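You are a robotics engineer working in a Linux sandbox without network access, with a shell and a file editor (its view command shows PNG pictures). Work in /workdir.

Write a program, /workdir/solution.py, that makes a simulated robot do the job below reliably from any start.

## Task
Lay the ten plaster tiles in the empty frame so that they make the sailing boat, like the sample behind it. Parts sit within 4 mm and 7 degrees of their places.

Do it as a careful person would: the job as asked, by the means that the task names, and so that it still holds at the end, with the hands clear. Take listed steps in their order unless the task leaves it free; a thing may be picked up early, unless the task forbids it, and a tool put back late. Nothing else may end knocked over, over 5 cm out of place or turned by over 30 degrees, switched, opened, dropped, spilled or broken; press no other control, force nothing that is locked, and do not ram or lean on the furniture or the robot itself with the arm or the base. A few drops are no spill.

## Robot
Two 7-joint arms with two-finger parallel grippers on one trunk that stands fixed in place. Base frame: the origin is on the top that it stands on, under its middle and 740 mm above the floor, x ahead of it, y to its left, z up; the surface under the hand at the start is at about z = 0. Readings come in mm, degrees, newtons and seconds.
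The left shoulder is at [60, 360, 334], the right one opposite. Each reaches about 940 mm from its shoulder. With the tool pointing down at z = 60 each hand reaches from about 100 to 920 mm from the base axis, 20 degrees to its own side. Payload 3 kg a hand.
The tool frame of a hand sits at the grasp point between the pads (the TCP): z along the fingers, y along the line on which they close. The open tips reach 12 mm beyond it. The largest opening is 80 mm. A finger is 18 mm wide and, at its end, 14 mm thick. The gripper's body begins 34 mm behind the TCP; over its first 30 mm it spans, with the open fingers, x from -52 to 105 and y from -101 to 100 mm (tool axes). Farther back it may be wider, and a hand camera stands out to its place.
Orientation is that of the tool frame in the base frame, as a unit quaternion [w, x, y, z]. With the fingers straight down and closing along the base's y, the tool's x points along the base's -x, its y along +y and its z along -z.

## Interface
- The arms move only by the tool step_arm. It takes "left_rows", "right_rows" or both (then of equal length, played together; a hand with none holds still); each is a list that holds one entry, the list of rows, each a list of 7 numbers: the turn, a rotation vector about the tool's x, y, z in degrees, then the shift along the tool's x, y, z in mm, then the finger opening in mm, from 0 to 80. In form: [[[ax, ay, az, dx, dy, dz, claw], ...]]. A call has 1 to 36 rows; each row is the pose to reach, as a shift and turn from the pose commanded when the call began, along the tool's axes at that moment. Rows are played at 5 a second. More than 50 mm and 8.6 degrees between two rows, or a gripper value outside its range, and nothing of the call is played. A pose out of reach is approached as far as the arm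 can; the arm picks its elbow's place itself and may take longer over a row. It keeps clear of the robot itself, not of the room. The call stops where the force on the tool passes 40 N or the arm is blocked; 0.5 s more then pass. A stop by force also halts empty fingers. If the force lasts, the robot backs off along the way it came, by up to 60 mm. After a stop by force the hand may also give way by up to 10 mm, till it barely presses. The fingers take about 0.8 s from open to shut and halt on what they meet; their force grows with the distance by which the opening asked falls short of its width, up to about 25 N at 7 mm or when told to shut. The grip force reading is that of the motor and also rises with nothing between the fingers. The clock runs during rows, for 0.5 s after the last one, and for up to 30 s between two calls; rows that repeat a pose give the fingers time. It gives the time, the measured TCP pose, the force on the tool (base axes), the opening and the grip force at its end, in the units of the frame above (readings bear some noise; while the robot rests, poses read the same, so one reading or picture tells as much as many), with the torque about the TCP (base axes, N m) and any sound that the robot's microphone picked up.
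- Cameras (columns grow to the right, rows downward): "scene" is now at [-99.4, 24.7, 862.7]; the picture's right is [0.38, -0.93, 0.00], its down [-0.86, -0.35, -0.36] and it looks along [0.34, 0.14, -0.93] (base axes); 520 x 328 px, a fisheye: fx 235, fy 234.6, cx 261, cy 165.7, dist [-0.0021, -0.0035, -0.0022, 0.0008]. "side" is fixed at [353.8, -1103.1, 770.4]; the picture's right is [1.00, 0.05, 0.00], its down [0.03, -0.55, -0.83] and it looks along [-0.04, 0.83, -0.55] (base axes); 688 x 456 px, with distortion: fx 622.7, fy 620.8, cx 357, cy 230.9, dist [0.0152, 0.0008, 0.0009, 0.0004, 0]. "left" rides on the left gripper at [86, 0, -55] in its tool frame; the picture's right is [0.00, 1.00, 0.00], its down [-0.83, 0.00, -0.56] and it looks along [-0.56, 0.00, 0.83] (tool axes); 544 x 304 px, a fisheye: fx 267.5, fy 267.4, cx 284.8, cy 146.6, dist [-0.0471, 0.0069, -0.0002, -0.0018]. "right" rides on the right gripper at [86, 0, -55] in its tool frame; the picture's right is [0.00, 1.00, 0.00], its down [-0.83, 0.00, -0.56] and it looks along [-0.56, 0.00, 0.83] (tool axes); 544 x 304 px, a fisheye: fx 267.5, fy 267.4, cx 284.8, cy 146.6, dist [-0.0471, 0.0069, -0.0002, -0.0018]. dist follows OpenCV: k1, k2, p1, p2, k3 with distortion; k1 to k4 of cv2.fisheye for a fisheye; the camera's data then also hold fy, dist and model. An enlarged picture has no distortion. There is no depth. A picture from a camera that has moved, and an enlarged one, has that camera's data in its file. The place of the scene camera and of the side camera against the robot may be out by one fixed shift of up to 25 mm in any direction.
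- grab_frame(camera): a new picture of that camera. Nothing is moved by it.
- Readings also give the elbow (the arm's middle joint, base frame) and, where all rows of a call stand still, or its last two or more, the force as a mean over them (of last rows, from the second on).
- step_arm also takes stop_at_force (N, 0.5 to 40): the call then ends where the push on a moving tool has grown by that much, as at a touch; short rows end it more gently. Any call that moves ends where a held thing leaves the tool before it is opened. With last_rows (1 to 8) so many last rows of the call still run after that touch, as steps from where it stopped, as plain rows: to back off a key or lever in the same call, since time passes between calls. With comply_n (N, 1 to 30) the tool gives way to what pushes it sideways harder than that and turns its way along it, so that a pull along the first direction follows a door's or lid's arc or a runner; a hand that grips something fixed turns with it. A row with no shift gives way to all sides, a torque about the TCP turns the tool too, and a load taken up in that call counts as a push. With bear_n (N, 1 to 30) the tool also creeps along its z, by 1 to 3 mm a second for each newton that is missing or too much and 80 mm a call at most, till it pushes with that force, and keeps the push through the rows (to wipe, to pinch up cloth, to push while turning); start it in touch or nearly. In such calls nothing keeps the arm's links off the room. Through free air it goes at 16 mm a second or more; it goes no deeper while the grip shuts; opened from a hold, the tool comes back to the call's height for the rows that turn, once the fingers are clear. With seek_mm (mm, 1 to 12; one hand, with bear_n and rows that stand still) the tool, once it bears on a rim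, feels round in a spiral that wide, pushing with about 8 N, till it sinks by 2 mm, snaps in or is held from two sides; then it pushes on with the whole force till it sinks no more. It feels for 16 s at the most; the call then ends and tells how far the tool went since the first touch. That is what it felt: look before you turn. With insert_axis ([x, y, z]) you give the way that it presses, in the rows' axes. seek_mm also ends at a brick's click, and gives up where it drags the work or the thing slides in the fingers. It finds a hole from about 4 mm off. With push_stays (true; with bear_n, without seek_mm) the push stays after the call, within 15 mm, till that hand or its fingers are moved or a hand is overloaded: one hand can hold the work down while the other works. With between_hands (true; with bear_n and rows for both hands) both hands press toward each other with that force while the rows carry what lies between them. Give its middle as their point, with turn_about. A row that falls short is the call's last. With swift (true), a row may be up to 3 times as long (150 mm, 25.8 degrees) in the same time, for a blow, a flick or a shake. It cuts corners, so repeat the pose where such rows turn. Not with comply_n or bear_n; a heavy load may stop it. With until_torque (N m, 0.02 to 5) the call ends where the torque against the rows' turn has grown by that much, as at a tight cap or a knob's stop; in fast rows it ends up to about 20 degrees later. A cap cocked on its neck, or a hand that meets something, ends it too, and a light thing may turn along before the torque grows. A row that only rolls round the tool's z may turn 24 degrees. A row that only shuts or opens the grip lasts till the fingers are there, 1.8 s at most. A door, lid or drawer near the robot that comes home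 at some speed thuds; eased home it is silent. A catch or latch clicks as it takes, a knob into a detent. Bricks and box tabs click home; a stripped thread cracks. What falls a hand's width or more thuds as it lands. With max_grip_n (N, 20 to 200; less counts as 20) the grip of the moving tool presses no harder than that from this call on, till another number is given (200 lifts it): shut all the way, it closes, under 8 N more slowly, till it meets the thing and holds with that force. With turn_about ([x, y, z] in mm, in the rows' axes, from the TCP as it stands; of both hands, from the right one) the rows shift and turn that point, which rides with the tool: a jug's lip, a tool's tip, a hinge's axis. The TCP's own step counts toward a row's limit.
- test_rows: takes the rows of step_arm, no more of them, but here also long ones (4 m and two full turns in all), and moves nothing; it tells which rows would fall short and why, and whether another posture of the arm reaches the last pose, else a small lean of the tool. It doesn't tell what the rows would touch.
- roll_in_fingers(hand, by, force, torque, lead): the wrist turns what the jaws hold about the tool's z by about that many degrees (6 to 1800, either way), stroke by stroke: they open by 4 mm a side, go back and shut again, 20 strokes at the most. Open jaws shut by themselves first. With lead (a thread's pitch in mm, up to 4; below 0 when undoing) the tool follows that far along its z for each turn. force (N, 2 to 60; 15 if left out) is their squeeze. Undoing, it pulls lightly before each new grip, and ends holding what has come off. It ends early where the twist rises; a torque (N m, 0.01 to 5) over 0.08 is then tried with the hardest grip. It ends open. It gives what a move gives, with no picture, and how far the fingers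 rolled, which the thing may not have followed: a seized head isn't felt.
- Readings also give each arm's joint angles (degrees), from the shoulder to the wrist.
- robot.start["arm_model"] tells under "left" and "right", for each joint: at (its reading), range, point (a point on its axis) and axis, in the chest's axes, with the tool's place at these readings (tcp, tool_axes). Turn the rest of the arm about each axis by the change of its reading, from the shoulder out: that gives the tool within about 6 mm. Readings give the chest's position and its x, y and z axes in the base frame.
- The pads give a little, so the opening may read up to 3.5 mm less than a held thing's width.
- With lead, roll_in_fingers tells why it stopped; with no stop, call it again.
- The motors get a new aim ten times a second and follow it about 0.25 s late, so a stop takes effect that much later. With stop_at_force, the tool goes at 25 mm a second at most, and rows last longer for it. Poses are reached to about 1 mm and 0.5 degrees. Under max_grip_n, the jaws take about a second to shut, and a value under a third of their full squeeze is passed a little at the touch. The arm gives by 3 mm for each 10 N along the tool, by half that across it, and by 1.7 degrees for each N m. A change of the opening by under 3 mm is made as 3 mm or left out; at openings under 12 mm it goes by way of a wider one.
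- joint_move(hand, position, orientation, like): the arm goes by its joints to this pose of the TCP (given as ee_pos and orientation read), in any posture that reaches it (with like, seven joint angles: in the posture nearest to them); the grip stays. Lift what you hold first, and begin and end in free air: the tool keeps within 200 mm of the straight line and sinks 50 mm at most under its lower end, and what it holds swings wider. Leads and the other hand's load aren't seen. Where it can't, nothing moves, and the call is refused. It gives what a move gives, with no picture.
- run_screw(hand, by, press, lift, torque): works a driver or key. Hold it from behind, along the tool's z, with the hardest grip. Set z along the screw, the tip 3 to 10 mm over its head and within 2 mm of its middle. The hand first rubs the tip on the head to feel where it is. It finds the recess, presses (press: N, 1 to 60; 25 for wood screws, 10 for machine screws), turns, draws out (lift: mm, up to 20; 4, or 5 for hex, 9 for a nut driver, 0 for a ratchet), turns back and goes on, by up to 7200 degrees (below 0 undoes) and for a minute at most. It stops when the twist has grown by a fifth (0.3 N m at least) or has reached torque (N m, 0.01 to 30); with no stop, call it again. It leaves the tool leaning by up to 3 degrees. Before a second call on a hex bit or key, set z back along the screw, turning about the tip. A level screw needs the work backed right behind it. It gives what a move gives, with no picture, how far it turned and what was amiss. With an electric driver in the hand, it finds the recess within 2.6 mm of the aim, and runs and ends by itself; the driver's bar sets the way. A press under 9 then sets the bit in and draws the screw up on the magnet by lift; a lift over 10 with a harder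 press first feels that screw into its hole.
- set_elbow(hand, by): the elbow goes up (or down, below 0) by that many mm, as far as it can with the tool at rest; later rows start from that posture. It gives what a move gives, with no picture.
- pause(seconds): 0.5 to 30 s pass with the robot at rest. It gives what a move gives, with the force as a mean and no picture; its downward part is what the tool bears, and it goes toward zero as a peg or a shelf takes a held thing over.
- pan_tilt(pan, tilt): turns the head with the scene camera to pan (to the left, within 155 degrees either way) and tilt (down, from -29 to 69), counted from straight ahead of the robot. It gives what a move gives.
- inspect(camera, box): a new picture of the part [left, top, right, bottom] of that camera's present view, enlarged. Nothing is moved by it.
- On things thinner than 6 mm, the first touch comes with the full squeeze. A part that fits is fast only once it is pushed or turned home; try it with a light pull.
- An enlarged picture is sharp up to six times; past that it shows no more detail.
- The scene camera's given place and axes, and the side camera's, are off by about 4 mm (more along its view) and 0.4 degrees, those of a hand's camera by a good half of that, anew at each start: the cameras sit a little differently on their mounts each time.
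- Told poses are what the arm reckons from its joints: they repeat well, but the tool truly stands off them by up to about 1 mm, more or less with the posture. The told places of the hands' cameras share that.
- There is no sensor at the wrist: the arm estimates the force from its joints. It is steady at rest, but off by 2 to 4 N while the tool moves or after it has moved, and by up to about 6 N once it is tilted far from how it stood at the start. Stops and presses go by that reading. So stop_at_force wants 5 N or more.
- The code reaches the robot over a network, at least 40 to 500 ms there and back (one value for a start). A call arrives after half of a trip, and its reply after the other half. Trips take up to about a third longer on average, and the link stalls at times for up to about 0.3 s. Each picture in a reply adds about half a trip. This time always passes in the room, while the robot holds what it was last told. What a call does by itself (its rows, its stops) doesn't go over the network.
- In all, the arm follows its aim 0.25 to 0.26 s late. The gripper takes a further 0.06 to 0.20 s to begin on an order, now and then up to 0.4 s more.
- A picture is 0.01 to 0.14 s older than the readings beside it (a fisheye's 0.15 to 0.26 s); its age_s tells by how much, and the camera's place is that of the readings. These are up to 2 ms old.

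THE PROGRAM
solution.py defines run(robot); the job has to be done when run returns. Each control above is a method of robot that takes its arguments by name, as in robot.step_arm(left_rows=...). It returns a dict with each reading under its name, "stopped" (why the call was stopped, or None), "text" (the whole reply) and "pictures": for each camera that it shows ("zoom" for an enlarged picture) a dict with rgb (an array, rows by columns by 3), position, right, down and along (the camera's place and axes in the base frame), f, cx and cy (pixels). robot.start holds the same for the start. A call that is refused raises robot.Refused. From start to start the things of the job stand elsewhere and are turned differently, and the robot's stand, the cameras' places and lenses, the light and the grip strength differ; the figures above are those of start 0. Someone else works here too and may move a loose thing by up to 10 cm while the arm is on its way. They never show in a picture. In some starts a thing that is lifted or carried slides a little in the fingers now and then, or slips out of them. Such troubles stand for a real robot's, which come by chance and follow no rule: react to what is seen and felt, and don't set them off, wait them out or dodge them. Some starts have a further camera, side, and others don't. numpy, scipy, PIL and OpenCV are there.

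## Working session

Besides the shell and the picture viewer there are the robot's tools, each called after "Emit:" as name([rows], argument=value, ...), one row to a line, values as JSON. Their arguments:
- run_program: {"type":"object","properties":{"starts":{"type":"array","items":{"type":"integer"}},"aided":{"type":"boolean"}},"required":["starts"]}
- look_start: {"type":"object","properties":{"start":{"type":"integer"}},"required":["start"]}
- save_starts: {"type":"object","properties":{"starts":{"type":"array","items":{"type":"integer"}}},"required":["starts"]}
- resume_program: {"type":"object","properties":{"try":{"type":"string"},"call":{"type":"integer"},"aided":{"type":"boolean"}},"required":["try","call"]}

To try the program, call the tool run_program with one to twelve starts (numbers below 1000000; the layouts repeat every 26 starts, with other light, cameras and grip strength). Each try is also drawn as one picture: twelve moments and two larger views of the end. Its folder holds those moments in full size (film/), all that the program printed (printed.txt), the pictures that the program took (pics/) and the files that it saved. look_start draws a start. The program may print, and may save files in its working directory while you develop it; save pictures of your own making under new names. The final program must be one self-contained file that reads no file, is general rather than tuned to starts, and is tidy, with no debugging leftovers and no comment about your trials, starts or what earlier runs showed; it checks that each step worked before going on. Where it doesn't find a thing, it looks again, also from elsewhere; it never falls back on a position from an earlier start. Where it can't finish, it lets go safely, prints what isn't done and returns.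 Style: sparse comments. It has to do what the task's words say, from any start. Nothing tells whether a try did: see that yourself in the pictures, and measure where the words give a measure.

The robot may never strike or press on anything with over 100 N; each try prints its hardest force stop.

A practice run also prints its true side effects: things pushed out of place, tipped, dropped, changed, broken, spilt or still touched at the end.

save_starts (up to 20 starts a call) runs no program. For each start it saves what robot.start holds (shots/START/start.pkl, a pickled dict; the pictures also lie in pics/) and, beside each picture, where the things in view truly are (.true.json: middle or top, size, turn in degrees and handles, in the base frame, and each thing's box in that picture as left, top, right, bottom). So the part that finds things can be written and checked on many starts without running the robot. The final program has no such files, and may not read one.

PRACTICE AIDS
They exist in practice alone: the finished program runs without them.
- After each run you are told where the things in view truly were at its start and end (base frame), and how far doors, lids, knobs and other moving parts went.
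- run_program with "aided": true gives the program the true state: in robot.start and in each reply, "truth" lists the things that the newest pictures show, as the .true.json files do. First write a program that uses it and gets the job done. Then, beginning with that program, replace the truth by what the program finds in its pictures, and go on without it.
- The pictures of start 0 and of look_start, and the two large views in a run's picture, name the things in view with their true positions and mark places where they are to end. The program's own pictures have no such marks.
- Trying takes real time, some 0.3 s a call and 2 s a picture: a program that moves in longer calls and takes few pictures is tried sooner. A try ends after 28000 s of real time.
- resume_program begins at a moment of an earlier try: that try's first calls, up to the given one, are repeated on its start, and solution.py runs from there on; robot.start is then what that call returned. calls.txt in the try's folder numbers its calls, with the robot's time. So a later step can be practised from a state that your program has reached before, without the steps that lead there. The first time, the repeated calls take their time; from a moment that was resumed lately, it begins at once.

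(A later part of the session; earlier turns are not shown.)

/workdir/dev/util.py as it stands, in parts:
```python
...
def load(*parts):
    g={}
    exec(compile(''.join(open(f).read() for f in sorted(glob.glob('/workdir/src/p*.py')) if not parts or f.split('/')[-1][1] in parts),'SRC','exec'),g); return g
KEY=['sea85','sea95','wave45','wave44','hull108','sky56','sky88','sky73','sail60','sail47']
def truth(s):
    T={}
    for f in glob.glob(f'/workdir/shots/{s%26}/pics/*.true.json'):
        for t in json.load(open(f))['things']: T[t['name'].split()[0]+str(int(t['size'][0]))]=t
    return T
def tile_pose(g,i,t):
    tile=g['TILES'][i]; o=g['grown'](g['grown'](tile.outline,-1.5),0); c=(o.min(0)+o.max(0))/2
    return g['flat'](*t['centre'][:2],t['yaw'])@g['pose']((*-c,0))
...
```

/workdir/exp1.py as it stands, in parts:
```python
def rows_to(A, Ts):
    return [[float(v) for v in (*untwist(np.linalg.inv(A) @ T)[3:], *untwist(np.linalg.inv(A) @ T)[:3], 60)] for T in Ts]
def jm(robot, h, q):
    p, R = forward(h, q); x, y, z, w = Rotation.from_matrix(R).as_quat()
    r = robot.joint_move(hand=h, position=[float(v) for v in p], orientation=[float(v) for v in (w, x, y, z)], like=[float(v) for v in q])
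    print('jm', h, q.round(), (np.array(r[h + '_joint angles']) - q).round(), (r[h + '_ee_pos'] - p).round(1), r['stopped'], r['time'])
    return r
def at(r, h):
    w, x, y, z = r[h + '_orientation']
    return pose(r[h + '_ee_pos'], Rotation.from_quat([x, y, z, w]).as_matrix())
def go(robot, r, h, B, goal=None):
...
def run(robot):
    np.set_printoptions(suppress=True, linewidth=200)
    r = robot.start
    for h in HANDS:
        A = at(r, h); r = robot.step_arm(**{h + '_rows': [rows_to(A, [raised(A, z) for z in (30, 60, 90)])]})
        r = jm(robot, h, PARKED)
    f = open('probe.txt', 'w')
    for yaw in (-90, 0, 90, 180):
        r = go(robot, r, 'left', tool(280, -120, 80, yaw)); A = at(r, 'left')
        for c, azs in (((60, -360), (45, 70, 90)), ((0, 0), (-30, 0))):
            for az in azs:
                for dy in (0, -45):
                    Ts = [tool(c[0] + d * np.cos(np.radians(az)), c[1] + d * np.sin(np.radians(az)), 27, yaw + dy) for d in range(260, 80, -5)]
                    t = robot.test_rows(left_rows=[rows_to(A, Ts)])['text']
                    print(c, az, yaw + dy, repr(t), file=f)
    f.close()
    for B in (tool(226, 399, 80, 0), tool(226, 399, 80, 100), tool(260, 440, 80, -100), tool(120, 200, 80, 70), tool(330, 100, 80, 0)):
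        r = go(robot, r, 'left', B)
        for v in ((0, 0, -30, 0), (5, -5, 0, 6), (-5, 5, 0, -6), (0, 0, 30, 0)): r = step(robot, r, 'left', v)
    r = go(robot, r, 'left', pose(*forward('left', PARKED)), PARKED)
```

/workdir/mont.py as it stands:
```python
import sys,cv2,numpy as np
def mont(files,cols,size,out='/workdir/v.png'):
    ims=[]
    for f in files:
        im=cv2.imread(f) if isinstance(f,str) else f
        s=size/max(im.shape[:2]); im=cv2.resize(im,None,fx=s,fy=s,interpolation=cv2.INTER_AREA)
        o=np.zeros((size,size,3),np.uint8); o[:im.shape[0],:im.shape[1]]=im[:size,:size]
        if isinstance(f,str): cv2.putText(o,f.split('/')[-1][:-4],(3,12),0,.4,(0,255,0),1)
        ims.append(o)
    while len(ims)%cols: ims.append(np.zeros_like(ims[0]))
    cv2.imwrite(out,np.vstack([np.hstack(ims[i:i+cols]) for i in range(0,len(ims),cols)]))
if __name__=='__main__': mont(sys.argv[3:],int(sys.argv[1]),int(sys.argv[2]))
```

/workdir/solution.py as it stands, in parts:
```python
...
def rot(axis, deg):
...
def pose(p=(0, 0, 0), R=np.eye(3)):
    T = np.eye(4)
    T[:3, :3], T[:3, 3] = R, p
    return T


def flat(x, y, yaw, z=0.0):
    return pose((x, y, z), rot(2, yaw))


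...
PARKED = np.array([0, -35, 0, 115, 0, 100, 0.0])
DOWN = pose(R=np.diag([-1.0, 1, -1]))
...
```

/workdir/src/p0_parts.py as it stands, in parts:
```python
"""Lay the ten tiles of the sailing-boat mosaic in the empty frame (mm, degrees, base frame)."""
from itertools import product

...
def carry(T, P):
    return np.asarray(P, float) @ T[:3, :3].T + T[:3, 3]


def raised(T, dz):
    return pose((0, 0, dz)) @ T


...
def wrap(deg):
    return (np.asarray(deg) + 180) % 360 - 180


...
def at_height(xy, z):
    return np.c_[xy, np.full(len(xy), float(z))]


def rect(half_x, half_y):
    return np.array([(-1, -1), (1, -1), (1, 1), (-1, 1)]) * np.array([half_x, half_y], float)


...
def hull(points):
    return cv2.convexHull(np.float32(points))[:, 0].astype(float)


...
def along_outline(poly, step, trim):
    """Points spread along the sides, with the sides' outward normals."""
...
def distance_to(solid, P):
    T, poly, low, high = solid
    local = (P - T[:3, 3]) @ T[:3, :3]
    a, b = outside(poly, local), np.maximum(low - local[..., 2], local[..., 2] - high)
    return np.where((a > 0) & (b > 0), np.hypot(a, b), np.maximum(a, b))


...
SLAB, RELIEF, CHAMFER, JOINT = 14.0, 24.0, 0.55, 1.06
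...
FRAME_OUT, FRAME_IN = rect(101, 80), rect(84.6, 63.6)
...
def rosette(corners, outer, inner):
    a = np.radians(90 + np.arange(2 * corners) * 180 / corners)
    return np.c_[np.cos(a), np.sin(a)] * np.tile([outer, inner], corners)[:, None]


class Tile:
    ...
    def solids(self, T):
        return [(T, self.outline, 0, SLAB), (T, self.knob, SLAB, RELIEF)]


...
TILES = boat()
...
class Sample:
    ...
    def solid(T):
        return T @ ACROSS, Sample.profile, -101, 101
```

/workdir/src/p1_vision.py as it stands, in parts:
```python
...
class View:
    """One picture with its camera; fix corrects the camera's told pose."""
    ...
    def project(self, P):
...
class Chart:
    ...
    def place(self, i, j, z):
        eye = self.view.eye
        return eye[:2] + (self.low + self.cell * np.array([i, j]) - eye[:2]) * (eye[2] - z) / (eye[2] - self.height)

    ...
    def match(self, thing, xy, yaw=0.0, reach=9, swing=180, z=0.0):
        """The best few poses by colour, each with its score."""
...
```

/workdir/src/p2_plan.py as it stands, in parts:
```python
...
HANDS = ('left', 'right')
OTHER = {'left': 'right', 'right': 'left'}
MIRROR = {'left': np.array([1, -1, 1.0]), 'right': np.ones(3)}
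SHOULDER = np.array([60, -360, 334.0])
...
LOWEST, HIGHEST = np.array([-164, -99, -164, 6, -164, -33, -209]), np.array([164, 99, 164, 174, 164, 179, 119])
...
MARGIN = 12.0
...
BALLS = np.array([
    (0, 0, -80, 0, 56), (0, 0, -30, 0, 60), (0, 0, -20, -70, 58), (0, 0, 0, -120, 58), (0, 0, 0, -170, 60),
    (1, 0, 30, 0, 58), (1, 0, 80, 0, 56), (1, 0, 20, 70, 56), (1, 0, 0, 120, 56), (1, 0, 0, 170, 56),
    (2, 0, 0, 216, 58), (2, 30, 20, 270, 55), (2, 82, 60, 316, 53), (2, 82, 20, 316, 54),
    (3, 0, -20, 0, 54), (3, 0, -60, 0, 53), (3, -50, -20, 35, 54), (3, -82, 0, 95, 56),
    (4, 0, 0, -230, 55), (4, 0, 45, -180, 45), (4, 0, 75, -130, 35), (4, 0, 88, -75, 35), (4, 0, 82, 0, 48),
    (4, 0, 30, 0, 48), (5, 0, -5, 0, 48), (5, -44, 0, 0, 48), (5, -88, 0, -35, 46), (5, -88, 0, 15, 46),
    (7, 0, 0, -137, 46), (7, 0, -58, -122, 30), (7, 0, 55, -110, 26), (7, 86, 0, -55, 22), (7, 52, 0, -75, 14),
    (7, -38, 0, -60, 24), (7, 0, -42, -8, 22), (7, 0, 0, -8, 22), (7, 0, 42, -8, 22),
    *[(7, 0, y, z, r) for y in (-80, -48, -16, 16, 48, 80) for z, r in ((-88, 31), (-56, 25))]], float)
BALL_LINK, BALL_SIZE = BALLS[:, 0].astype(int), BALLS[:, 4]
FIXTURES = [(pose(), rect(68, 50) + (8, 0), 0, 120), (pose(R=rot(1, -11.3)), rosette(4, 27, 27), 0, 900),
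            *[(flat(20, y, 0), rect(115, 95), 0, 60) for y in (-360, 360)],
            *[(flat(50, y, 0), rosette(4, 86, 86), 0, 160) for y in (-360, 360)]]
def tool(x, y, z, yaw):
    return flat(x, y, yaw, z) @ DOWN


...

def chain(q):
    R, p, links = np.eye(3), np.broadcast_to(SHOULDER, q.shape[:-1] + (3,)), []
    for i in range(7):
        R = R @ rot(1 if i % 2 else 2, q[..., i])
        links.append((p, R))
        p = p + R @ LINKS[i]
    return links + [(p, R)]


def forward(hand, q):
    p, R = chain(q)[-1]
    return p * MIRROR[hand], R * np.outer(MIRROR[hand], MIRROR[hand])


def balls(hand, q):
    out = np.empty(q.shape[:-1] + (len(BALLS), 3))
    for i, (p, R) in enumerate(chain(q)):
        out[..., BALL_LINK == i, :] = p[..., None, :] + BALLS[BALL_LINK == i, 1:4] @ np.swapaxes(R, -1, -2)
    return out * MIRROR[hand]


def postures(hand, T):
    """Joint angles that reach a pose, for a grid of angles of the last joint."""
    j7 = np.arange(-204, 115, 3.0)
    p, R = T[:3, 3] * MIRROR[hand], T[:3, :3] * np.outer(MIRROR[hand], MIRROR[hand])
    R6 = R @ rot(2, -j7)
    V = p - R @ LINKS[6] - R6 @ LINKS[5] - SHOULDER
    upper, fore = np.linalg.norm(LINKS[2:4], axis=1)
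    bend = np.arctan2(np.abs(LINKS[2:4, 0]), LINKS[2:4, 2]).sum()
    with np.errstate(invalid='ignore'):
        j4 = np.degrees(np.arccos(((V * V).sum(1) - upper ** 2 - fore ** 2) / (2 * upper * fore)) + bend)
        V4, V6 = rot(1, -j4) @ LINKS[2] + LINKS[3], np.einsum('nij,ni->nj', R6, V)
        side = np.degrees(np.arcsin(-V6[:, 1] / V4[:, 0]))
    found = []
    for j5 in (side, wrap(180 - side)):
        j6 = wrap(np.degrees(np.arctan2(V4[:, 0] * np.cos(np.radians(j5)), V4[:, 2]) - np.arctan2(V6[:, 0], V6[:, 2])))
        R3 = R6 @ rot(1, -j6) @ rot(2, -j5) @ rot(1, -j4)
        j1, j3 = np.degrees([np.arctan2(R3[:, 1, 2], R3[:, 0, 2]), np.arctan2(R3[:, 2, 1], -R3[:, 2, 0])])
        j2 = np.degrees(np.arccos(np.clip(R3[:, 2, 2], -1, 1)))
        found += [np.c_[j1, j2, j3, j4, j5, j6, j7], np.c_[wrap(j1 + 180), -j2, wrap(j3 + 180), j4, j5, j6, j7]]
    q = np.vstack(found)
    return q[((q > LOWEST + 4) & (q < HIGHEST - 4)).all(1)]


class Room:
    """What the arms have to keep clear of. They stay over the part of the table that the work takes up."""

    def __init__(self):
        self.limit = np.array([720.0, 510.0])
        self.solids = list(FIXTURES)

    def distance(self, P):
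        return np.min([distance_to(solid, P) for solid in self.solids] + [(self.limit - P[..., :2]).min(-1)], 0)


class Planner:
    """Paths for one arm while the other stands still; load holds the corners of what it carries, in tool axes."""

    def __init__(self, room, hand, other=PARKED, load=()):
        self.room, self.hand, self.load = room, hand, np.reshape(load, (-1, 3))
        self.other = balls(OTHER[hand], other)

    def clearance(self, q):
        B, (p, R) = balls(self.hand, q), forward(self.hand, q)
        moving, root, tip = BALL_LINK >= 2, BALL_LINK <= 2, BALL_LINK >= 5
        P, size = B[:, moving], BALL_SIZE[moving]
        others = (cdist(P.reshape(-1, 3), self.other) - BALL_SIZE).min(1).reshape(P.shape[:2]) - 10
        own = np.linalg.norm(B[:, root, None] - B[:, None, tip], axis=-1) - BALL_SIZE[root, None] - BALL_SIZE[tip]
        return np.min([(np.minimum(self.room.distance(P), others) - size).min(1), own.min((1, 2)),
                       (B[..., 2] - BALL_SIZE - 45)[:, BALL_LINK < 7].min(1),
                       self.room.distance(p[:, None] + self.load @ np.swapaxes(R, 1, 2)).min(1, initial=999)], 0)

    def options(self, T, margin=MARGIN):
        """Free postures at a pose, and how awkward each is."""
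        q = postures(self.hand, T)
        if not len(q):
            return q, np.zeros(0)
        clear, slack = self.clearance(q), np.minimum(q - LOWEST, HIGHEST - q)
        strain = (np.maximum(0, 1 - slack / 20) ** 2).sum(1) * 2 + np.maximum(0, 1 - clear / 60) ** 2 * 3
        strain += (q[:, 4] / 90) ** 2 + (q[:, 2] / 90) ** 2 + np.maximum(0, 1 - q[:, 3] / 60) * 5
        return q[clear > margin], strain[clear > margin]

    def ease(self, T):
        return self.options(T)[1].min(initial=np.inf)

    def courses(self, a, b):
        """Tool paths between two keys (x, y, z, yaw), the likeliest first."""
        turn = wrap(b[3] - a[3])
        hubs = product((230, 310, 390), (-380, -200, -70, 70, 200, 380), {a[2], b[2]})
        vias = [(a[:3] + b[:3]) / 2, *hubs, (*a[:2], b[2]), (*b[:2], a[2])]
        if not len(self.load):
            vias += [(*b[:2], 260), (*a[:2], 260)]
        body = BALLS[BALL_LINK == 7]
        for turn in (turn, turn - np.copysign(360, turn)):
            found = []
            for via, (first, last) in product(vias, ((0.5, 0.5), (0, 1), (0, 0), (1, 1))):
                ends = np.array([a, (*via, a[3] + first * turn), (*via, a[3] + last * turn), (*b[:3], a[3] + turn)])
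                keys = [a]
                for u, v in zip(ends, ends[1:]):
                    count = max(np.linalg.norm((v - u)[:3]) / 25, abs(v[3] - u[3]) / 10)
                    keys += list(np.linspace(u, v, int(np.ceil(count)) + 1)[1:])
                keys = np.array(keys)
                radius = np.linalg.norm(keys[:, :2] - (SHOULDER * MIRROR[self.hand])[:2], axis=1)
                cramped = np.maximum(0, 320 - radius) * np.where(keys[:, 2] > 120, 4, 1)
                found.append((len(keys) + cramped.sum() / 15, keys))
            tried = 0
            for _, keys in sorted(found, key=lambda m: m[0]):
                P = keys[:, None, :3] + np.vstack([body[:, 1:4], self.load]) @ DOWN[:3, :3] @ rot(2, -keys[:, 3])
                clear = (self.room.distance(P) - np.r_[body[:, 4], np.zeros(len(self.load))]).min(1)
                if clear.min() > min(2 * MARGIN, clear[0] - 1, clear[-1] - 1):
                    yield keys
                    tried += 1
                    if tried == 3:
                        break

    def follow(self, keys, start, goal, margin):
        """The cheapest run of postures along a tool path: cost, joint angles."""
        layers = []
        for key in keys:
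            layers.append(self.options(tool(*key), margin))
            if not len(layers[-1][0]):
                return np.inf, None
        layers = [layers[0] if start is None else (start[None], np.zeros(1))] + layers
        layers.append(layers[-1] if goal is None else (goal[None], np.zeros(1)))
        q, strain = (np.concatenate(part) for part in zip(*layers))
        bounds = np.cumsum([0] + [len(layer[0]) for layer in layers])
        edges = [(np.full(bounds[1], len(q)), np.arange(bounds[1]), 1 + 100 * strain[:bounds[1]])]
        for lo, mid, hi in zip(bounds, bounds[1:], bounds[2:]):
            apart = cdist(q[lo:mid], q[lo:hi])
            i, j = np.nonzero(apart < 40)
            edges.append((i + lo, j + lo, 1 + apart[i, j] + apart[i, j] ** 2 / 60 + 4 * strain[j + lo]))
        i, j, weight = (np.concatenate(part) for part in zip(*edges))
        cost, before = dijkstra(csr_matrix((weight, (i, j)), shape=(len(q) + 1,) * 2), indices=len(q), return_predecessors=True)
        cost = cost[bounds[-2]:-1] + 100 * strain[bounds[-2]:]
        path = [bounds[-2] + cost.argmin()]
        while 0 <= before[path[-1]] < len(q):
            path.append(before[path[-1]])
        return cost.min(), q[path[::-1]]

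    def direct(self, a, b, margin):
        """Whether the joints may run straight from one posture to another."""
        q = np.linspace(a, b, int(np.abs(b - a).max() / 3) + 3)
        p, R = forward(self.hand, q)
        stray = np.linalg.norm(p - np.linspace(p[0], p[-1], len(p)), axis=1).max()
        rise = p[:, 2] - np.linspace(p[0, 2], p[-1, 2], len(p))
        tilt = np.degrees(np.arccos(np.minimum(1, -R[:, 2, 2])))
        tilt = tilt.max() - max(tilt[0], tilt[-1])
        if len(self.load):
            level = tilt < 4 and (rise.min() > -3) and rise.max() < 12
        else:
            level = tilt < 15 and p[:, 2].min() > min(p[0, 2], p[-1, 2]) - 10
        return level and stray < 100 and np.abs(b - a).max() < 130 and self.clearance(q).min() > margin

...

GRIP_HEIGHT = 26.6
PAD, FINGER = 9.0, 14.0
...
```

```bash
cd /workdir && grep -v '^step' runs/010_start1/printed.txt | head -30; head -c 1500 runs/010_start1/probe.txt; wc runs/010_start1/probe.txt
```

```text
jm left [  0. -35.   0. 115.   0. 100.   0.] [-1. -0.  1.  0.  0. -0. -0.] [-0.3 -0.7  0. ] None 2.9
jm right [  0. -35.   0. 115.   0. 100.   0.] [ 0. -0.  0.  0.  0. -0.  0.] [-0.1  0.   0.1] None 6.0
jm left [ 36.  -9.  19. 148.   5.  41. -15.] [-2. -0.  2.  0.  0.  0.  0.] [-0.5 -0.  -0.1] None 8.4
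jm left [ 48.  23.  16. 131. -14.  27. -15.] [-1.  0.  1.  0. -1. -0.  0.] [-0.2  0.   0.1] None 10.1
jm left [ 59.  22.   6. 131.  -5.  26.  69.] [ 1.  0. -1. -0.  1. -0. -1.] [ 0.   0.2 -0.3] None 14.3
jm left [ 55.  23.  10. 131.  -8.  26. -54.] [-3.  0.  3.  0. -3.  0.  2.] [-0.3  0.2 -0.5] None 19.6
jm left [  39.   25.   24.  131.  -21.   28. -180.] [-3.  0.  3. -0. -2.  0.  2.] [-0.5  0.3  0.2] None 23.4
jm left [  38.   25.   25.  131.  -22.   28. -189.] [-2.  1.  2. -0. -2.  0.  1.] [ 0.2 -0.  -0.2] None 24.5
jm left [  59.   22.    6.  131.   -5.   26. -111.] [-3.  0.  3. -0. -2.  0.  2.] [-0.1 -0.1 -0. ] None 28.7
no route
no route
no route
no route
jm left [ 50.   8.  -2. 157.   1.  15.  18.] [ 2.  0. -1.  0.  0. -0.  0.] [-0.2  0.2  0.1] None 59.0
jm left [ 40.   6.   4. 160.  -2.  14.  45.] [ 2.  0. -2.  0.  1. -0. -1.] [-0.3  0.3 -0.2] None 60.5
jm left [ -7. -42.  10. 131.   7.  90.   0.] [ 1.  0. -1.  0. -0. -0.  0.] [-0.3  0.5  0.3] None 69.0
jm left [  0. -35.   0. 115.   0. 100.   0.] [-0. -0.  0.  0. -0. -0. -0.] [-0.7  0.5  0.1] None 70.2
(60, -360) 45 -90 "left hand would fall short: row 20, 21, 22, 23, 24, 25, 26, 27, 28, 29, 30, 31, 32, 33, 34, 35, 36 (row 20: the arm would meet the robot's body; short by 3.0 mm and 0.0 degrees; no clear posture reaches the last pose from here)"
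(60, -360) 45 -135 "left hand would fall short: row 23, 24, 25, 26, 27, 28, 29, 30, 31, 32, 33, 34, 35, 36 (row 23: the arm would meet the robot's body; short by 7.0 mm and 0.0 degrees; no clear posture reaches the last pose from here)"
(60, -360) 70 -90 "left hand would fall short: row 22, 23, 24, 25, 26, 27, 28, 29, 30, 31, 32, 33, 34, 35, 36 (row 22: the arm would meet the robot's body; short by 4.0 mm and 0.0 degrees; no clear posture reaches the last pose from here)"
(60, -360) 70 -135 "left hand would fall short: row 22, 23, 24, 25, 26, 27, 28, 29, 30, 31, 32, 33, 34, 35, 36 (row 22: the arm would meet the robot's body; short by 3.0 mm and 0.0 degrees; no clear posture reaches the last pose from here)"
(60, -360) 90 -90 'left hand would fall short: row 21, 22, 23, 24, 25, 26, 27, 28, 29, 30, 31, 32, 33, 34, 35, 36 (row 21: the arm would meet the other arm; short by 6.0 mm and 0.0 degrees; no clear posture reaches the last pose from here)'
(60, -360) 90 -135 "left hand would fall short: row 1, 2, 3, 4, 5, 6, 7, 8, 9, 10, 11, 12, 13, 14, 15, 18, 19, 20, 21, 22, 23, 24, 25, 26, 27, 28, 29, 30, 31, 32, 33, 34, 35, 36 (row 1: the arm would meet the robot's body; short by 28.0 mm and 6.0 degrees; no clear posture reaches the last po  40 2072 9842 runs/010_start1/probe.txt
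```

```bash
cd /workdir && cat > t10.py <<'E'
import sys,re; sys.path.insert(0,'dev')
from util import *
g=load('0','1','2'); globals().update(g)
pl=Planner(Room(),'left')
for l in open('runs/010_start1/probe.txt'):
    m=re.match(r'\((-?\d+), (-?\d+)\) (-?\d+) (-?\d+) (.*)',l); c=np.array([int(m[1]),int(m[2])]); az,yaw=int(m[3]),int(m[4]); t=m[5]
    w=re.search(r'\(row (\d+): (.*?); short by ([\d.]+) mm and ([\d.]+)',t)
    if not w: print(c,az,yaw,t[:60]); continue
    d=265-5*int(w[1])+float(w[3])
    T=tool(*(c+d*np.array([np.cos(np.radians(az)),np.sin(np.radians(az))])),27,yaw)
    q,st=pl.options(T,-200)
    if int(w[1])<3: continue
    if not len(q): print(c,az,yaw,d,w[2],'noik'); continue
    k=(np.abs(q[:,4])+np.abs(q[:,2])).argmin(); B=balls('left',q[k]); mv=BALL_LINK>=2
    D=np.array([distance_to(s,B)-BALL_SIZE for s in FIXTURES]+[(cdist(B,pl.other)-BALL_SIZE).min(1)-BALL_SIZE]); D[:,~mv]=999
    a,b=np.unravel_index(D.argmin(),D.shape)
    print(c,az,yaw,'rel',int(wrap(yaw-az)),'d',d,w[2][-14:],'model',round(D.min()),a,BALLS[b].astype(int))
E
python t10.py
```

```text
[  60 -360] 45 -90 rel -135 d 168.0 e robot's body model 2 2 [ 7  0 42 -8 22]
[  60 -360] 45 -135 rel -180 d 157.0 e robot's body model 5 2 [  7 -38   0 -60  24]
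[  60 -360] 70 -90 rel -160 d 159.0 e robot's body model 8 6 [  5 -88   0 -35  46]
[  60 -360] 70 -135 rel 155 d 158.0 e robot's body model 2 2 [  7   0 -42  -8  22]
[  60 -360] 90 -90 rel -180 d 166.0  the other arm model 6 6 [  5 -88   0 -35  46]
[0 0] -30 -90 rel -60 d 103.0 e robot's body model -30 0 [  7   0  16 -88  31]
[0 0] -30 -135 rel -105 d 132.0 e robot's body model -43 0 [  7   0  80 -56  25]
[0 0] 0 -90 rel -90 d 135.0 e robot's body model -46 0 [  7   0  80 -56  25]
[0 0] 0 -135 rel -135 d 89.0 e robot's body model -41 0 [  7   0  48 -56  25]
[  60 -360] 45 0 rel -45 d 168.0 e robot's body model 10 2 [  7  86   0 -55  22]
[  60 -360] 45 -45 rel -90 d 209.0 e robot's body model 3 2 [  7   0  80 -56  25]
[  60 -360] 70 0 rel -70 d 202.0 e robot's body model 2 2 [  7   0  80 -56  25]
[  60 -360] 70 -45 rel -115 d 197.0 e robot's body model 16 2 [  7   0  80 -56  25]
[0 0] -30 0 rel 30 d 91.0 e robot's body model -28 0 [  7   0 -80 -88  31]
[0 0] -30 -45 rel -15 d 136.0 e robot's body model -41 0 [  7  86   0 -55  22]
[0 0] 0 0 rel 0 d 140.0 e robot's body model -44 0 [  7  86   0 -55  22]
[0 0] 0 -45 rel -45 d 89.0 e robot's body model -41 0 [  7   0  48 -56  25]
[  60 -360] 45 90 rel 45 d 179.0 e robot's body model 10 2 [  7   0 -42  -8  22]
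[  60 -360] 45 45 rel 0 d 214.0 e robot's body model 5 2 [  7  86   0 -55  22]
[  60 -360] 70 90 rel 20 d 209.0 e robot's body model 5 2 [  7  86   0 -55  22]
[  60 -360] 70 45 rel -25 d 201.0 e robot's body model 18 2 [  7  86   0 -55  22]
[  60 -360] 90 90 rel 0 d 213.0 e robot's body model -14 1 [  4   0  88 -75  35]
[0 0] -30 90 rel 120 d 108.0 e robot's body model -27 0 [  7   0 -80 -88  31]
[0 0] -30 45 rel 75 d 134.0 e robot's body model -42 0 [  7   0 -80 -56  25]
[0 0] 0 90 rel 90 d 135.0 e robot's body model -46 0 [  7   0 -80 -56  25]
[0 0] 0 45 rel 45 d 91.0 e robot's body model -41 0 [  7   0 -48 -56  25]
[  60 -360] 45 180 rel 135 d 178.0 e robot's body model 17 2 [  7 -38   0 -60  24]
[  60 -360] 45 135 rel 90 d 206.0 e robot's body model 2 2 [  7   0 -80 -56  25]
[  60 -360] 70 180 rel 110 d 203.0 e robot's body model 3 2 [  7   0 -80 -56  25]
[  60 -360] 70 135 rel 65 d 197.0 e robot's body model 16 2 [  7   0 -80 -56  25]
[  60 -360] 90 180 rel 90 d 203.0 e robot's body model -6 1 [  4   0  88 -75  35]
[  60 -360] 90 135 rel 45 d 181.0 e robot's body model 7 1 [   4    0   75 -130   35]
[0 0] -30 180 'every row is in reach'
[0 0] -30 135 rel 165 d 88.0 e robot's body model -51 0 [  7 -38   0 -60  24]
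[0 0] 0 180 'every row is in reach'
[0 0] 0 135 rel 135 d 89.0 e robot's body model -41 0 [  7   0 -48 -56  25]
```

```bash
cd /workdir && python - <<'E'
s=open('exp1.py').read()
a=s.index("    f = open('probe.txt'")
s=s[:a]+'''    import re
    r = go(robot, r, 'left', tool(280, -170, 80, -120)); A = at(r, 'left')
    f = open('probe.txt', 'w')
    def probe(az, rel, lean, z, gap=40, d0=205, roll=0):
        c = np.array([60, -360])
        Ts = [flat(*(c + d * np.array([np.cos(np.radians(az)), np.sin(np.radians(az))])), az - 180, z) @ pose(R=rot(1, -lean)) @ flat(0, 0, rel - 180) @ DOWN for d in range(d0, d0 - 108, -3)]
        rows = [row[:6] + [gap] for row in rows_to(A, Ts)]
        t = robot.test_rows(left_rows=[rows])['text']
        w = re.search(r'\\(row (\\d+): (.*?); short by ([\\d.]+) mm and ([\\d.]+)', t)
        print(az, rel, lean, z, gap, d0 + 3 - 3 * int(w[1]) if w else 0, w[2][-12:] if w else t[:30], w and w[3], w and w[4], sep=',', file=f, flush=True)
    for az in (20, 35, 50, 65, 80):
        for lean in (0, 10, 20, 30, 40): probe(az, 180, lean, 27)
    for az in (35, 65):
        for z in (15, 45, 60, 90, 120, 160): probe(az, 180, 0, z)
        for z in (27, 45, 60, 90, 120, 160): probe(az, 270, 0, z, d0=240)
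        for gap in (0, 80): probe(az, 180, 0, 27, gap); probe(az, 180, 20, 27, gap)
        for rel in (150, 165, 195, 210, 240):
            for lean in (0, 20): probe(az, rel, lean, 27)
    jm(robot, 'right', PARKED + [-50, 0, 0, 0, 0, 0, 0])
    print('turned', file=f)
    for az in (35, 50, 65, 80):
        for lean in (0, 20): probe(az, 180, lean, 27)
    f.close()
'''
open('exp2.py','w').write(s)
E
cat src/p[012]*.py exp2.py > solution.py
```

```text
(no output)
```

Emit:
run_program(starts=[1])

```text
start 1: the program ran to its end; ended at 27 s after 92 calls; force stops 0; side effects: none; picture: runs/011_start1/film.png
truly, at the start (base frame, mm): plaque frame middle [297.0, 67.0, 12.0], turned -100.0 degrees; sea tile middle [344.0, 409.0, 12.0], turned -84.0 degrees; sea tile middle [467.0, -140.0, 12.0], turned 92.0 degrees; wave tile middle [423.0, -232.0, 12.0], turned 142.0 degrees; wave tile middle [223.0, 402.0, 12.0], turned -27.0 degrees; hull tile middle [191.0, -132.0, 12.0], turned 116.0 degrees; sail tile middle [357.0, -108.0, 12.0], turned 47.0 degrees; sail tile middle [347.0, 290.0, 12.0], turned -145.0 degrees; sky tile middle [192.0, -247.0, 12.0], turned 54.0 degrees; sky tile middle [484.0, 365.0, 12.0], turned -102.0 degrees; sky tile middle [197.0, 234.0, 12.0], turned 178.0 degrees; sample plaque middle [548.0, 168.0, 93.0], turned -62.0 degrees; paint box middle [690.0, 500.0, 8.0], turned -86.0 degrees; art brush middle [703.0, -375.0, 125.0], turned 5.0 degrees; art brush middle [710.0, -386.0, 126.0], turned 8.0 degrees; art brush middle [705.0, -403.0, 126.0], turned -41.0 degrees
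truly, at the end (base frame, mm): plaque frame middle [297.0, 67.0, 12.0], turned -100.0 degrees; sea tile middle [344.0, 409.0, 12.0], turned -84.0 degrees; sea tile middle [467.0, -140.0, 12.0], turned 92.0 degrees; wave tile middle [423.0, -232.0, 12.0], turned 142.0 degrees; wave tile middle [223.0, 402.0, 12.0], turned -27.0 degrees; hull tile middle [191.0, -132.0, 12.0], turned 116.0 degrees; sail tile middle [357.0, -108.0, 12.0], turned 47.0 degrees; sail tile middle [347.0, 290.0, 12.0], turned -145.0 degrees; sky tile middle [192.0, -247.0, 12.0], turned 54.0 degrees; sky tile middle [484.0, 365.0, 12.0], turned -102.0 degrees; sky tile middle [197.0, 234.0, 12.0], turned 178.0 degrees; sample plaque middle [548.0, 168.0, 93.0], turned -62.0 degrees
jm left [  0. -35.   0. 115.   0. 100.   0.] [-1. -0.  1.  0.  0. -0. -0.] [-0.1  0.  -0.1] None 2.9
jm right [  0. -35.   0. 115.   0. 100.   0.] [ 0.  0.  0.  0.  0. -0.  0.] [0.8 0.6 0. ] None 6.6
jm left [ 88. -14. -35. 145. -11.  47. -18.] [-0.  0.  0. -0.  0.  0.  0.] [ 0.1 -0.1  0.1] None 10.1
jm left [ 85.  29. -17. 121.  15.  32. -63.] [-3. -0.  2. -0. -2.  0.  2.] [ 0.2 -0.3 -0.5] None 12.1
jm right [-50. -35.   0. 115.   0. 100.   0.] [-0.  0.  0. -0.  0.  0. -0.] [ 0.6  0.3 -0.4] None 25.8
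```

```bash
cd /workdir && cat runs/011_start1/probe.txt | sed "s/robot's body/B/; s/he other arm/O/" | paste - - - - 
```

```text
20,180,0,27,40,151,O,6.0,0.0	20,180,10,27,40,142,O,6.0,0.0	20,180,20,27,40,133,B,5.0,0.0	20,180,30,27,40,121,B,6.0,0.0
20,180,40,27,40,112,B,3.0,0.0	35,180,0,27,40,151,B,6.0,0.0	35,180,10,27,40,145,B,3.0,0.0	35,180,20,27,40,133,B,5.0,0.0
35,180,30,27,40,124,B,3.0,0.0	35,180,40,27,40,112,B,4.0,0.0	50,180,0,27,40,151,B,6.0,0.0	50,180,10,27,40,145,B,3.0,0.0
50,180,20,27,40,133,B,5.0,0.0	50,180,30,27,40,124,B,3.0,0.0	50,180,40,27,40,112,B,4.0,0.0	65,180,0,27,40,151,B,5.0,0.0
65,180,10,27,40,142,B,6.0,0.0	65,180,20,27,40,133,B,5.0,0.0	65,180,30,27,40,121,B,6.0,0.0	65,180,40,27,40,109,B,6.0,0.0
80,180,0,27,40,151,O,6.0,0.0	80,180,10,27,40,142,B,4.0,0.0	80,180,20,27,40,133,B,3.0,0.0	80,180,30,27,40,121,B,4.0,0.0
80,180,40,27,40,109,O,6.0,0.0	35,180,0,15,40,151,B,6.0,0.0	35,180,0,45,40,151,O,6.0,0.0	35,180,0,60,40,151,O,6.0,0.0
35,180,0,90,40,151,O,6.0,0.0	35,180,0,120,40,127,O,6.0,0.0	35,180,0,160,40,127,O,6.0,0.0	35,270,0,27,40,204,B,5.0,0.0
35,270,0,45,40,204,B,5.0,0.0	35,270,0,60,40,204,O,4.0,0.0	35,270,0,90,40,201,O,5.0,0.0	35,270,0,120,40,168,O,3.0,0.0
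35,270,0,160,40,159,O,5.0,0.0	35,180,0,27,0,151,B,6.0,0.0	35,180,20,27,0,133,B,5.0,0.0	35,180,0,27,80,151,B,6.0,0.0
35,180,20,27,80,133,B,5.0,0.0	35,150,0,27,40,154,B,3.0,0.0	35,150,20,27,40,133,B,6.0,0.0	35,165,0,27,40,154,B,5.0,0.0
35,165,20,27,40,136,B,4.0,0.0	35,195,0,27,40,154,B,5.0,0.0	35,195,20,27,40,136,B,4.0,0.0	35,210,0,27,40,154,B,3.0,0.0
35,210,20,27,40,133,O,6.0,0.0	35,240,0,27,40,187,B,6.0,0.0	35,240,20,27,40,166,B,4.0,0.0	65,180,0,15,40,151,B,5.0,0.0
65,180,0,45,40,157,O,3.0,0.0	65,180,0,60,40,160,O,6.0,0.0	65,180,0,90,40,166,O,5.0,0.0	65,180,0,120,40,172,O,4.0,0.0
65,180,0,160,40,172,O,4.0,0.0	65,270,0,27,40,204,B,4.0,0.0	65,270,0,45,40,204,B,4.0,0.0	65,270,0,60,40,204,B,3.0,0.0
65,270,0,90,40,201,B,4.0,0.0	65,270,0,120,40,171,O,4.0,0.0	65,270,0,160,40,171,O,5.0,0.0	65,180,0,27,0,151,B,5.0,0.0
65,180,20,27,0,133,B,5.0,0.0	65,180,0,27,80,151,B,5.0,0.0	65,180,20,27,80,133,B,5.0,0.0	65,150,0,27,40,154,B,4.0,0.0
65,150,20,27,40,133,B,4.0,0.0	65,165,0,27,40,154,B,5.0,0.0	65,165,20,27,40,136,B,4.0,0.0	65,195,0,27,40,154,B,5.0,0.0
65,195,20,27,40,136,B,3.0,0.0	65,210,0,27,40,154,B,3.0,0.0	65,210,20,27,40,133,B,5.0,0.0	65,240,0,27,40,184,B,6.0,0.0
65,240,20,27,40,163,B,5.0,0.0	turned	35,180,0,27,40,166,O,5.0,0.0	35,180,20,27,40,133,O,5.0,0.0
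50,180,0,27,40,163,O,3.0,0.0	50,180,20,27,40,133,B,5.0,0.0	65,180,0,27,40,154,O,5.0,0.0	65,180,20,27,40,133,B,5.0,0.0
80,180,0,27,40,151,B,4.0,0.0	80,180,20,27,40,133,B,3.0,0.0		
```

```bash
cd /workdir && python - <<'E'
s=open('src/p2_plan.py').read()
s=s.replace('''    (7, -38, 0, -60, 24), (7, 0, -42, -8, 22), (7, 0, 0, -8, 22), (7, 0, 42, -8, 22),
    *[(7, 0, y, z, r) for y in (-80, -48, -16, 16, 48, 80) for z, r in ((-88, 31), (-56, 25))]], float)''','''    *[(7, 0, y, z, r) for y in (-80, -50, 50, 80) for z, r in ((-88, 28), (-56, 25))],
    (7, 0, -42, -8, 16), (7, 0, 0, -8, 16), (7, 0, 42, -8, 16), (7, 0, 0, -60, 52), (7, 86, 0, -55, 22)], float)''')
s=s.replace("(7, 0, 55, -110, 26), (7, 86, 0, -55, 22), (7, 52, 0, -75, 14),","(7, 0, 55, -110, 26),")
a=s.index('FIXTURES = '); b=s.index('def chain(')
s=s[:a]+'''FIXTURES = [(pose(), rosette(6, 52, 52), 0, 90), (pose((8, 0, 0)), rect(68, 30), 60, 120),
            (pose(R=rot(1, -11.3)), rosette(4, 27, 27), 0, 900),
            *[(flat(60, y, 0), rosette(16, 96.5, 96.5), 0, 150) for y in (-360, 360)]]


def tool(x, y, z, yaw, lean=0.0):
    """The tool pointing down; a lean tips it about the line on which the fingers close."""
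    return flat(x, y, yaw, z) @ pose(R=rot(1, lean)) @ DOWN


def key_of(T):
    return np.r_[T[:3, 3], np.degrees([np.arctan2(-T[0, 1], T[1, 1]), np.arctan2(T[2, 0], -T[2, 2])])]


'''+s[b:]
a=s.index("        side = np.degrees(np.arcsin("); b=s.index("    return q[((q > LOWEST")
s=s[:a]+'''        j5 = np.degrees(np.arcsin(-V6[:, 1] / V4[:, 0]))
    j6 = wrap(np.degrees(np.arctan2(V4[:, 0] * np.cos(np.radians(j5)), V4[:, 2]) - np.arctan2(V6[:, 0], V6[:, 2])))
    R3 = R6 @ rot(1, -j6) @ rot(2, -j5) @ rot(1, -j4)
    j1, j3 = np.degrees([np.arctan2(R3[:, 1, 2], R3[:, 0, 2]), np.arctan2(R3[:, 2, 1], -R3[:, 2, 0])])
    j2 = np.degrees(np.arccos(np.clip(R3[:, 2, 2], -1, 1)))
    q = np.vstack([np.c_[j1, j2, j3, j4, j5, j6, j7], np.c_[wrap(j1 + 180), -j2, wrap(j3 + 180), j4, j5, j6, j7]])
'''+s[b:]
s=s.replace("j7 = np.arange(-204, 115, 3.0)","j7 = np.arange(-204, 115, 2.0)")
a=s.index('class Room:'); b=s.index('    def options(')
s=s[:a]+'''class Room:
    """What the arms have to keep clear of. They stay over the part of the table that the work takes up."""

    def __init__(self):
        self.limit = np.array([720.0, 510.0])
        self.solids = list(FIXTURES)
        self.low = []

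    def distance(self, P):
        return np.min([distance_to(solid, P) for solid in self.solids] + [(self.limit - P[..., :2]).min(-1)], 0)

    def headroom(self, P):
        return np.min([distance_to(solid, P) for solid in self.low if P[:, 2].min() < 75] + [P[:, 2] + 8], 0)


class Planner:
    """Paths for one arm while the other is parked; load holds the corners of what it carries, in tool axes."""

    def __init__(self, room, hand, load=(), other=PARKED):
        self.room, self.hand, self.load = room, hand, np.reshape(load, (-1, 3))
        self.other = balls(OTHER[hand], other)

    def clearance(self, q):
        B, (p, R) = balls(self.hand, q), forward(self.hand, q)
        moving, root, tip = BALL_LINK >= 2, BALL_LINK <= 2, BALL_LINK >= 5
        P, size = B[:, moving], BALL_SIZE[moving]
        others = (cdist(P.reshape(-1, 3), self.other) - BALL_SIZE).min(1).reshape(P.shape[:2])
        own = np.linalg.norm(B[:, root, None] - B[:, None, tip], axis=-1) - BALL_SIZE[root, None] - BALL_SIZE[tip]
        return np.min([(np.minimum(self.room.distance(P), others) - size).min(1), own.min((1, 2)),
                       (B[..., 2] - BALL_SIZE - 45)[:, BALL_LINK < 7].min(1), self.room.headroom(B[:, -1]) - 16,
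                       self.room.distance(p[:, None] + self.load @ np.swapaxes(R, 1, 2)).min(1, initial=999)], 0)

'''+s[b:]
a=s.index('    def courses('); b=s.index('    def follow(')
s=s[:a]+'''    def courses(self, a, b):
        """Tool paths between two keys (x, y, z, yaw, lean), the likeliest first."""
        vias = [(a[:3] + b[:3]) / 2, (*a[:2], b[2]), (*b[:2], a[2]),
                *product((230, 310, 390), (-480, -340, -200, -70, 70, 200, 340, 480), {a[2], b[2]})]
        if not len(self.load):
            vias += [(*b[:2], 260), (*a[:2], 260)]
        body = np.vstack([BALLS[BALL_LINK == 7, 1:], np.c_[self.load, np.zeros(len(self.load))]])
        short = wrap(b[3] - a[3])
        for turn in (short, short - np.copysign(360, short)):
            change, found = np.array([turn, b[4] - a[4]]), []
            for via, (first, last) in product(vias, ((0.5, 0.5), (0, 1), (0, 0), (1, 1))):
                ends = np.array([a, *[(*p, *(a[3:] + k * change)) for p, k in ((via, first), (via, last), (b[:3], 1))]])
                counts = np.ceil(np.linalg.norm(np.diff(ends, axis=0) / (25, 25, 25, 10, 6), axis=1)).astype(int)
                keys = np.vstack([a] + [np.linspace(u, v, n + 1)[1:] for u, v, n in zip(ends, ends[1:], counts)])
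                radius = np.linalg.norm(keys[:, :2] - (SHOULDER * MIRROR[self.hand])[:2], axis=1)
                found.append((len(keys) + np.maximum(0, 310 - radius).sum() / 15, keys))
            tried = 0
            for _, keys in sorted(found, key=lambda m: m[0]):
                P = keys[:, None, :3] + body[:, :3] @ DOWN[:3, :3] @ rot(1, -keys[:, 4]) @ rot(2, -keys[:, 3])
                clear = (self.room.distance(P) - body[:, 3]).min(1)
                if tried < 4 and clear.min() > min(2 * MARGIN, clear[0] - 1, clear[-1] - 1):
                    tried += 1
                    yield keys
                if tried == 4:
                    break

'''+s[b:]
s=s.replace("if tried < 4 and clear.min()","if clear.min()")
a=s.index("        tilt = np.degrees(np.arccos(np.minimum(1, -R"); b=s.index("        return level and")
s=s[:a]+'''        if len(self.load):
            level = (R[:, 2] @ R[0, 2]).min() > np.cos(np.radians(4)) and -3 < rise.min() and rise.max() < 12
        else:
            level = R[:, 2, 2].max() < -0.75 and p[:, 2].min() > min(p[0, 2], p[-1, 2]) - 8
'''+s[b:]
a=s.index("GRIP_HEIGHT = ")
s=s[:a]+'''TIP, PAD, FINGER = 12.0, 9.0, 14.0
LIFT = 48.0


class Grip:
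    """A way to hold a tile by its relief: the tool's pose on the tile, the width held and how unsteady it is."""

    def __init__(self, tile, yaw, lean=0.0):
        self.yaw = yaw
        rim = along_outline(tile.relief, 0.3, 0)[0]

        def jaws(turn):
            x, y = (rim @ rot(2, yaw + turn)[:2, :2]).T
            y = y[np.abs(x) < PAD - 1]
            return y.min(), y.max()

        low, high = jaws(0)
        self.width = high - low
        height = SLAB + 0.6 + TIP * np.cos(np.radians(lean)) + PAD * np.sin(np.radians(abs(lean)))
        self.T = flat(0, 0, yaw) @ tool(lean / 10, (low + high) / 2, height, 0, lean)
        self.load = carry(np.linalg.inv(self.T), at_height(tile.outline, 0))
        one, two = (np.ptp(jaws(turn)) - self.width for turn in (-7, 7))
        self.holds = min(one, two) > -0.05 or abs(one - two) < 0.1
        self.flaw = min(1.2, max(0, 0.3 - min(one, two)) * 2) + self.width / 30 + abs(lean) / 15 + (not self.holds)

    def fingers(self, T, spare):
        """The ground that both fingers cover when they stand off the relief by spare."""
        return hull(carry(T @ self.T, at_height(rect(PAD, self.width / 2 + spare + FINGER), 0))[:, :2])


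@lru_cache
def firm_grips(tile):
    kept = []
    for grip in sorted((Grip(tile, yaw) for yaw in range(0, 180, 3)), key=lambda grip: grip.flaw):
        if grip.holds and all(abs(wrap(2 * (grip.yaw - other.yaw))) > 50 for other in kept):
            kept.append(grip)
    return kept + [Grip(tile, grip.yaw + 180) for grip in kept]


@lru_cache
def fetching_grips(tile):
    """Also slanted and leaning grips, for a tile that lies in a tight place."""
    yaws = {grip.yaw + off for grip in firm_grips(tile) for off in (0, -15, 15, -28, 28)[:1 + 24 // len(firm_grips(tile))]}
    return sorted((Grip(tile, yaw, lean) for yaw in yaws for lean in (0, -12, 12, -22, 22, -30, 30, -35)),
                  key=lambda grip: grip.flaw)
'''
open('src/p2_plan.py','w').write(s)
s=open('src/p0_parts.py').read().replace("from itertools import product","from functools import lru_cache\nfrom itertools import product"); open('src/p0_parts.py','w').write(s)
E
cat > t9.py <<'E'
import sys; sys.path.insert(0,'dev')
from util import *
g=load('0','1','2'); globals().update(g)
for s in range(26):
    T=truth(s); room=Room(); S=T.get('sample202',{'centre':[600,80],'yaw':-90})
    room.solids.append(Sample.solid(flat(*S['centre'][:2],S['yaw'])))
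    P=[tile_pose(g,i,T[k]) for i,k in enumerate(KEY)]
    room.limit=np.array([S['centre'][0]+150,max(510,max(p[1,3] for p in P)+150)])
    for i,tile in enumerate(TILES):
        room.low=[(p,t.outline,0,24) for p,t in zip(P,TILES) if t is not tile]+[(flat(*T['plaque202']['centre'][:2],T['plaque202']['yaw']),FRAME_OUT,0,24)]
        for kind in (firm_grips,fetching_grips):
            c=[]; t=time.time()
            for h,gr in product(HANDS,kind(tile)):
                pl=Planner(room,h); A=P[i]@gr.T
                q,st=pl.options(A)
                if len(q):
                    e=pl.ease(raised(A,48)); k=st.argmin()
                    if e<np.inf: c.append(((st[k]+e)/2+gr.flaw,h,q[k],gr.yaw,key_of(A)[4],gr.holds))
            c.sort(key=lambda m:m[0])
            if kind==fetching_grips: print(s,i,P[i][:2,3].round(),len(c),*([round(c[0][0],1),c[0][1],c[0][2].round().astype(int),c[0][3],round(c[0][4]),c[0][5]] if c else []),round(time.time()-t,1))
            if c: break
E
OMP_NUM_THREADS=1 python t9.py
cat > t11.py <<'E'
import sys; sys.path.insert(0,'dev')
from util import *
g=load('0','1','2'); globals().update(g)
ims=[]
for s in (9,20,13):
    v=View(pickle.load(open(f'shots/{s}/start.pkl','rb'))['pictures'].get('side') or pickle.load(open(f'shots/{s}/start.pkl','rb'))['pictures']['scene'])
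    im=cv2.resize(np.uint8(v.rgb)[:,:,::-1],None,fx=3,fy=3,interpolation=cv2.INTER_CUBIC)
    for T,poly,lo,hi in FIXTURES[:3]:
        for z in ((lo,hi) if hi<200 else (150,200,300)):
            cv2.polylines(im,[np.int32(v.project(carry(T,at_height(poly,z)))*3+1)],True,(0,255,0),1)
    u,w=np.int32(v.project([0,0,90])*3); ims.append(im[max(0,w-250):w+250,max(0,u-250):u+250])
mont(ims,3,400)
E
python t11.py
```

```text
0 3 [ 91. 199.] 33 2.3 right [ 74  33  12 130   4   8 -40] 144 -12 True 0.9
1 3 [226. 399.] 14 2.7 right [ 55  72  35  60 -26  54 -70] 180 -12 True 0.4
2 4 [ 147. -230.] 24 4.3 left [ 78  41  12 127  40 -21 -30] 180 -30 True 0.6
3 3 [127. 247.] 8 4.5 right [ 68  41  13 128  -4 -16 -16] 216 -30 True 0.7
3 4 [ 113. -212.] 13 4.0 left [ 99  36 -19 128 -46  -4  70] 180 -22 True 0.5
4 0 [181. 306.] 2 7.1 right [ 46  51  32 106  11  16 -80] 75 -30 False 0.5
4 5 [ 179. -272.] 18 4.9 left [ 68  42  10 111   4  19 -46] 90 -12 True 0.5
5 3 [157. 274.] 3 4.8 right [  46   50   32  105   21   33 -110] 252 -35 True 0.7
5 4 [ 151. -247.] 16 5.6 left [  56   42   22  111   15   30 -104] 90 -22 True 0.5
5 5 [ 218. -384.] 13 5.4 left [ 59  65  26  69 -15  47 -70] 152 -12 False 0.3
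7 4 [ 201. -291.] 12 3.6 left [ 59  45  18 111   6   8 -46] 180 -22 True 0.5
7 5 [ 294. -412.] 96 2.3 left [  57   72   29   58  -43   48 -138] 180 12 True 0.6
8 3 [260. 462.] 34 3.7 left [-27  11   4 165 -23  34  -2] 144 30 True 0.5
8 5 [ 149. -259.] 0 0.5
9 1 [424.  63.] 29 3.0 right [ 66  33 -15 128  -6  12  60] 270 -12 True 1.5
9 7 [226. 392.] 32 2.8 right [ 60  69  22  59   2  55 -96] 192 -22 True 0.6
10 4 [ 167. -258.] 2 6.1 left [ 68  41  11 111   9  24 -76] 118 -12 False 0.5
11 0 [321. 415.] 84 2.4 right [  61   72   17   53  -17   45 -192] 180 12 True 0.6
11 3 [250. 411.] 33 2.5 right [62 70 18 56  6 51 96] 144 22 True 0.5
13 3 [254. 445.] 38 3.6 left [-25  10   2 167  -6  34   0] 108 30 True 0.5
14 9 [478. 205.] 77 2.2 left [ 24  24  -2 152   2  -8   4] 150 -12 True 1.3
15 3 [159. 266.] 15 4.0 right [ 54  43  25 114  11  17 -78] 0 -22 True 0.8
15 4 [ 137. -224.] 16 2.5 left [ 69  36  12 123   6  13 -50] 180 -12 True 0.6
16 5 [ 277. -415.] 73 2.8 left [ 69  67   8  61  -5  41 -14] 180 -12 True 0.5
17 5 [ 150. -250.] 4 6.3 left [ 53  43  26 115  12  20 -86] 118 -22 False 0.5
18 3 [313. 416.] 129 2.0 right [  60   72   21   54  -21   46 -192] 0 12 True 1.0
18 4 [124. -76.] 33 5.4 left [  58   26   18  138   21   31 -142] 90 -22 True 0.9
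19 7 [220. 417.] 19 4.3 right [ 65  75  19  46   5  61 -94] 123 -22 True 0.5
20 0 [256. 467.] 29 4.4 left [-25  11  -1 165 -10  34  -2] 270 30 True 0.3
20 4 [106. -47.] 2 6.8 left [  22   34   47  145   19   25 -130] 90 -35 True 0.9
20 5 [ 126. -236.] 14 6.2 left [ 63  39  19 126  -1  -2 -32] 242 -22 False 0.6
21 3 [164. 274.] 0 0.8
22 3 [223. 555.] 63 3.4 left [-53  10   4 165 -18  27  -2] 108 22 True 0.7
22 7 [265. 415.] 67 2.7 right [ 62  71  17  55   6  50 100] 237 22 True 0.6
24 5 [ 186. -279.] 18 4.7 left [ 66  44  11 105   7  29 -80] 90 -12 True 0.6
```

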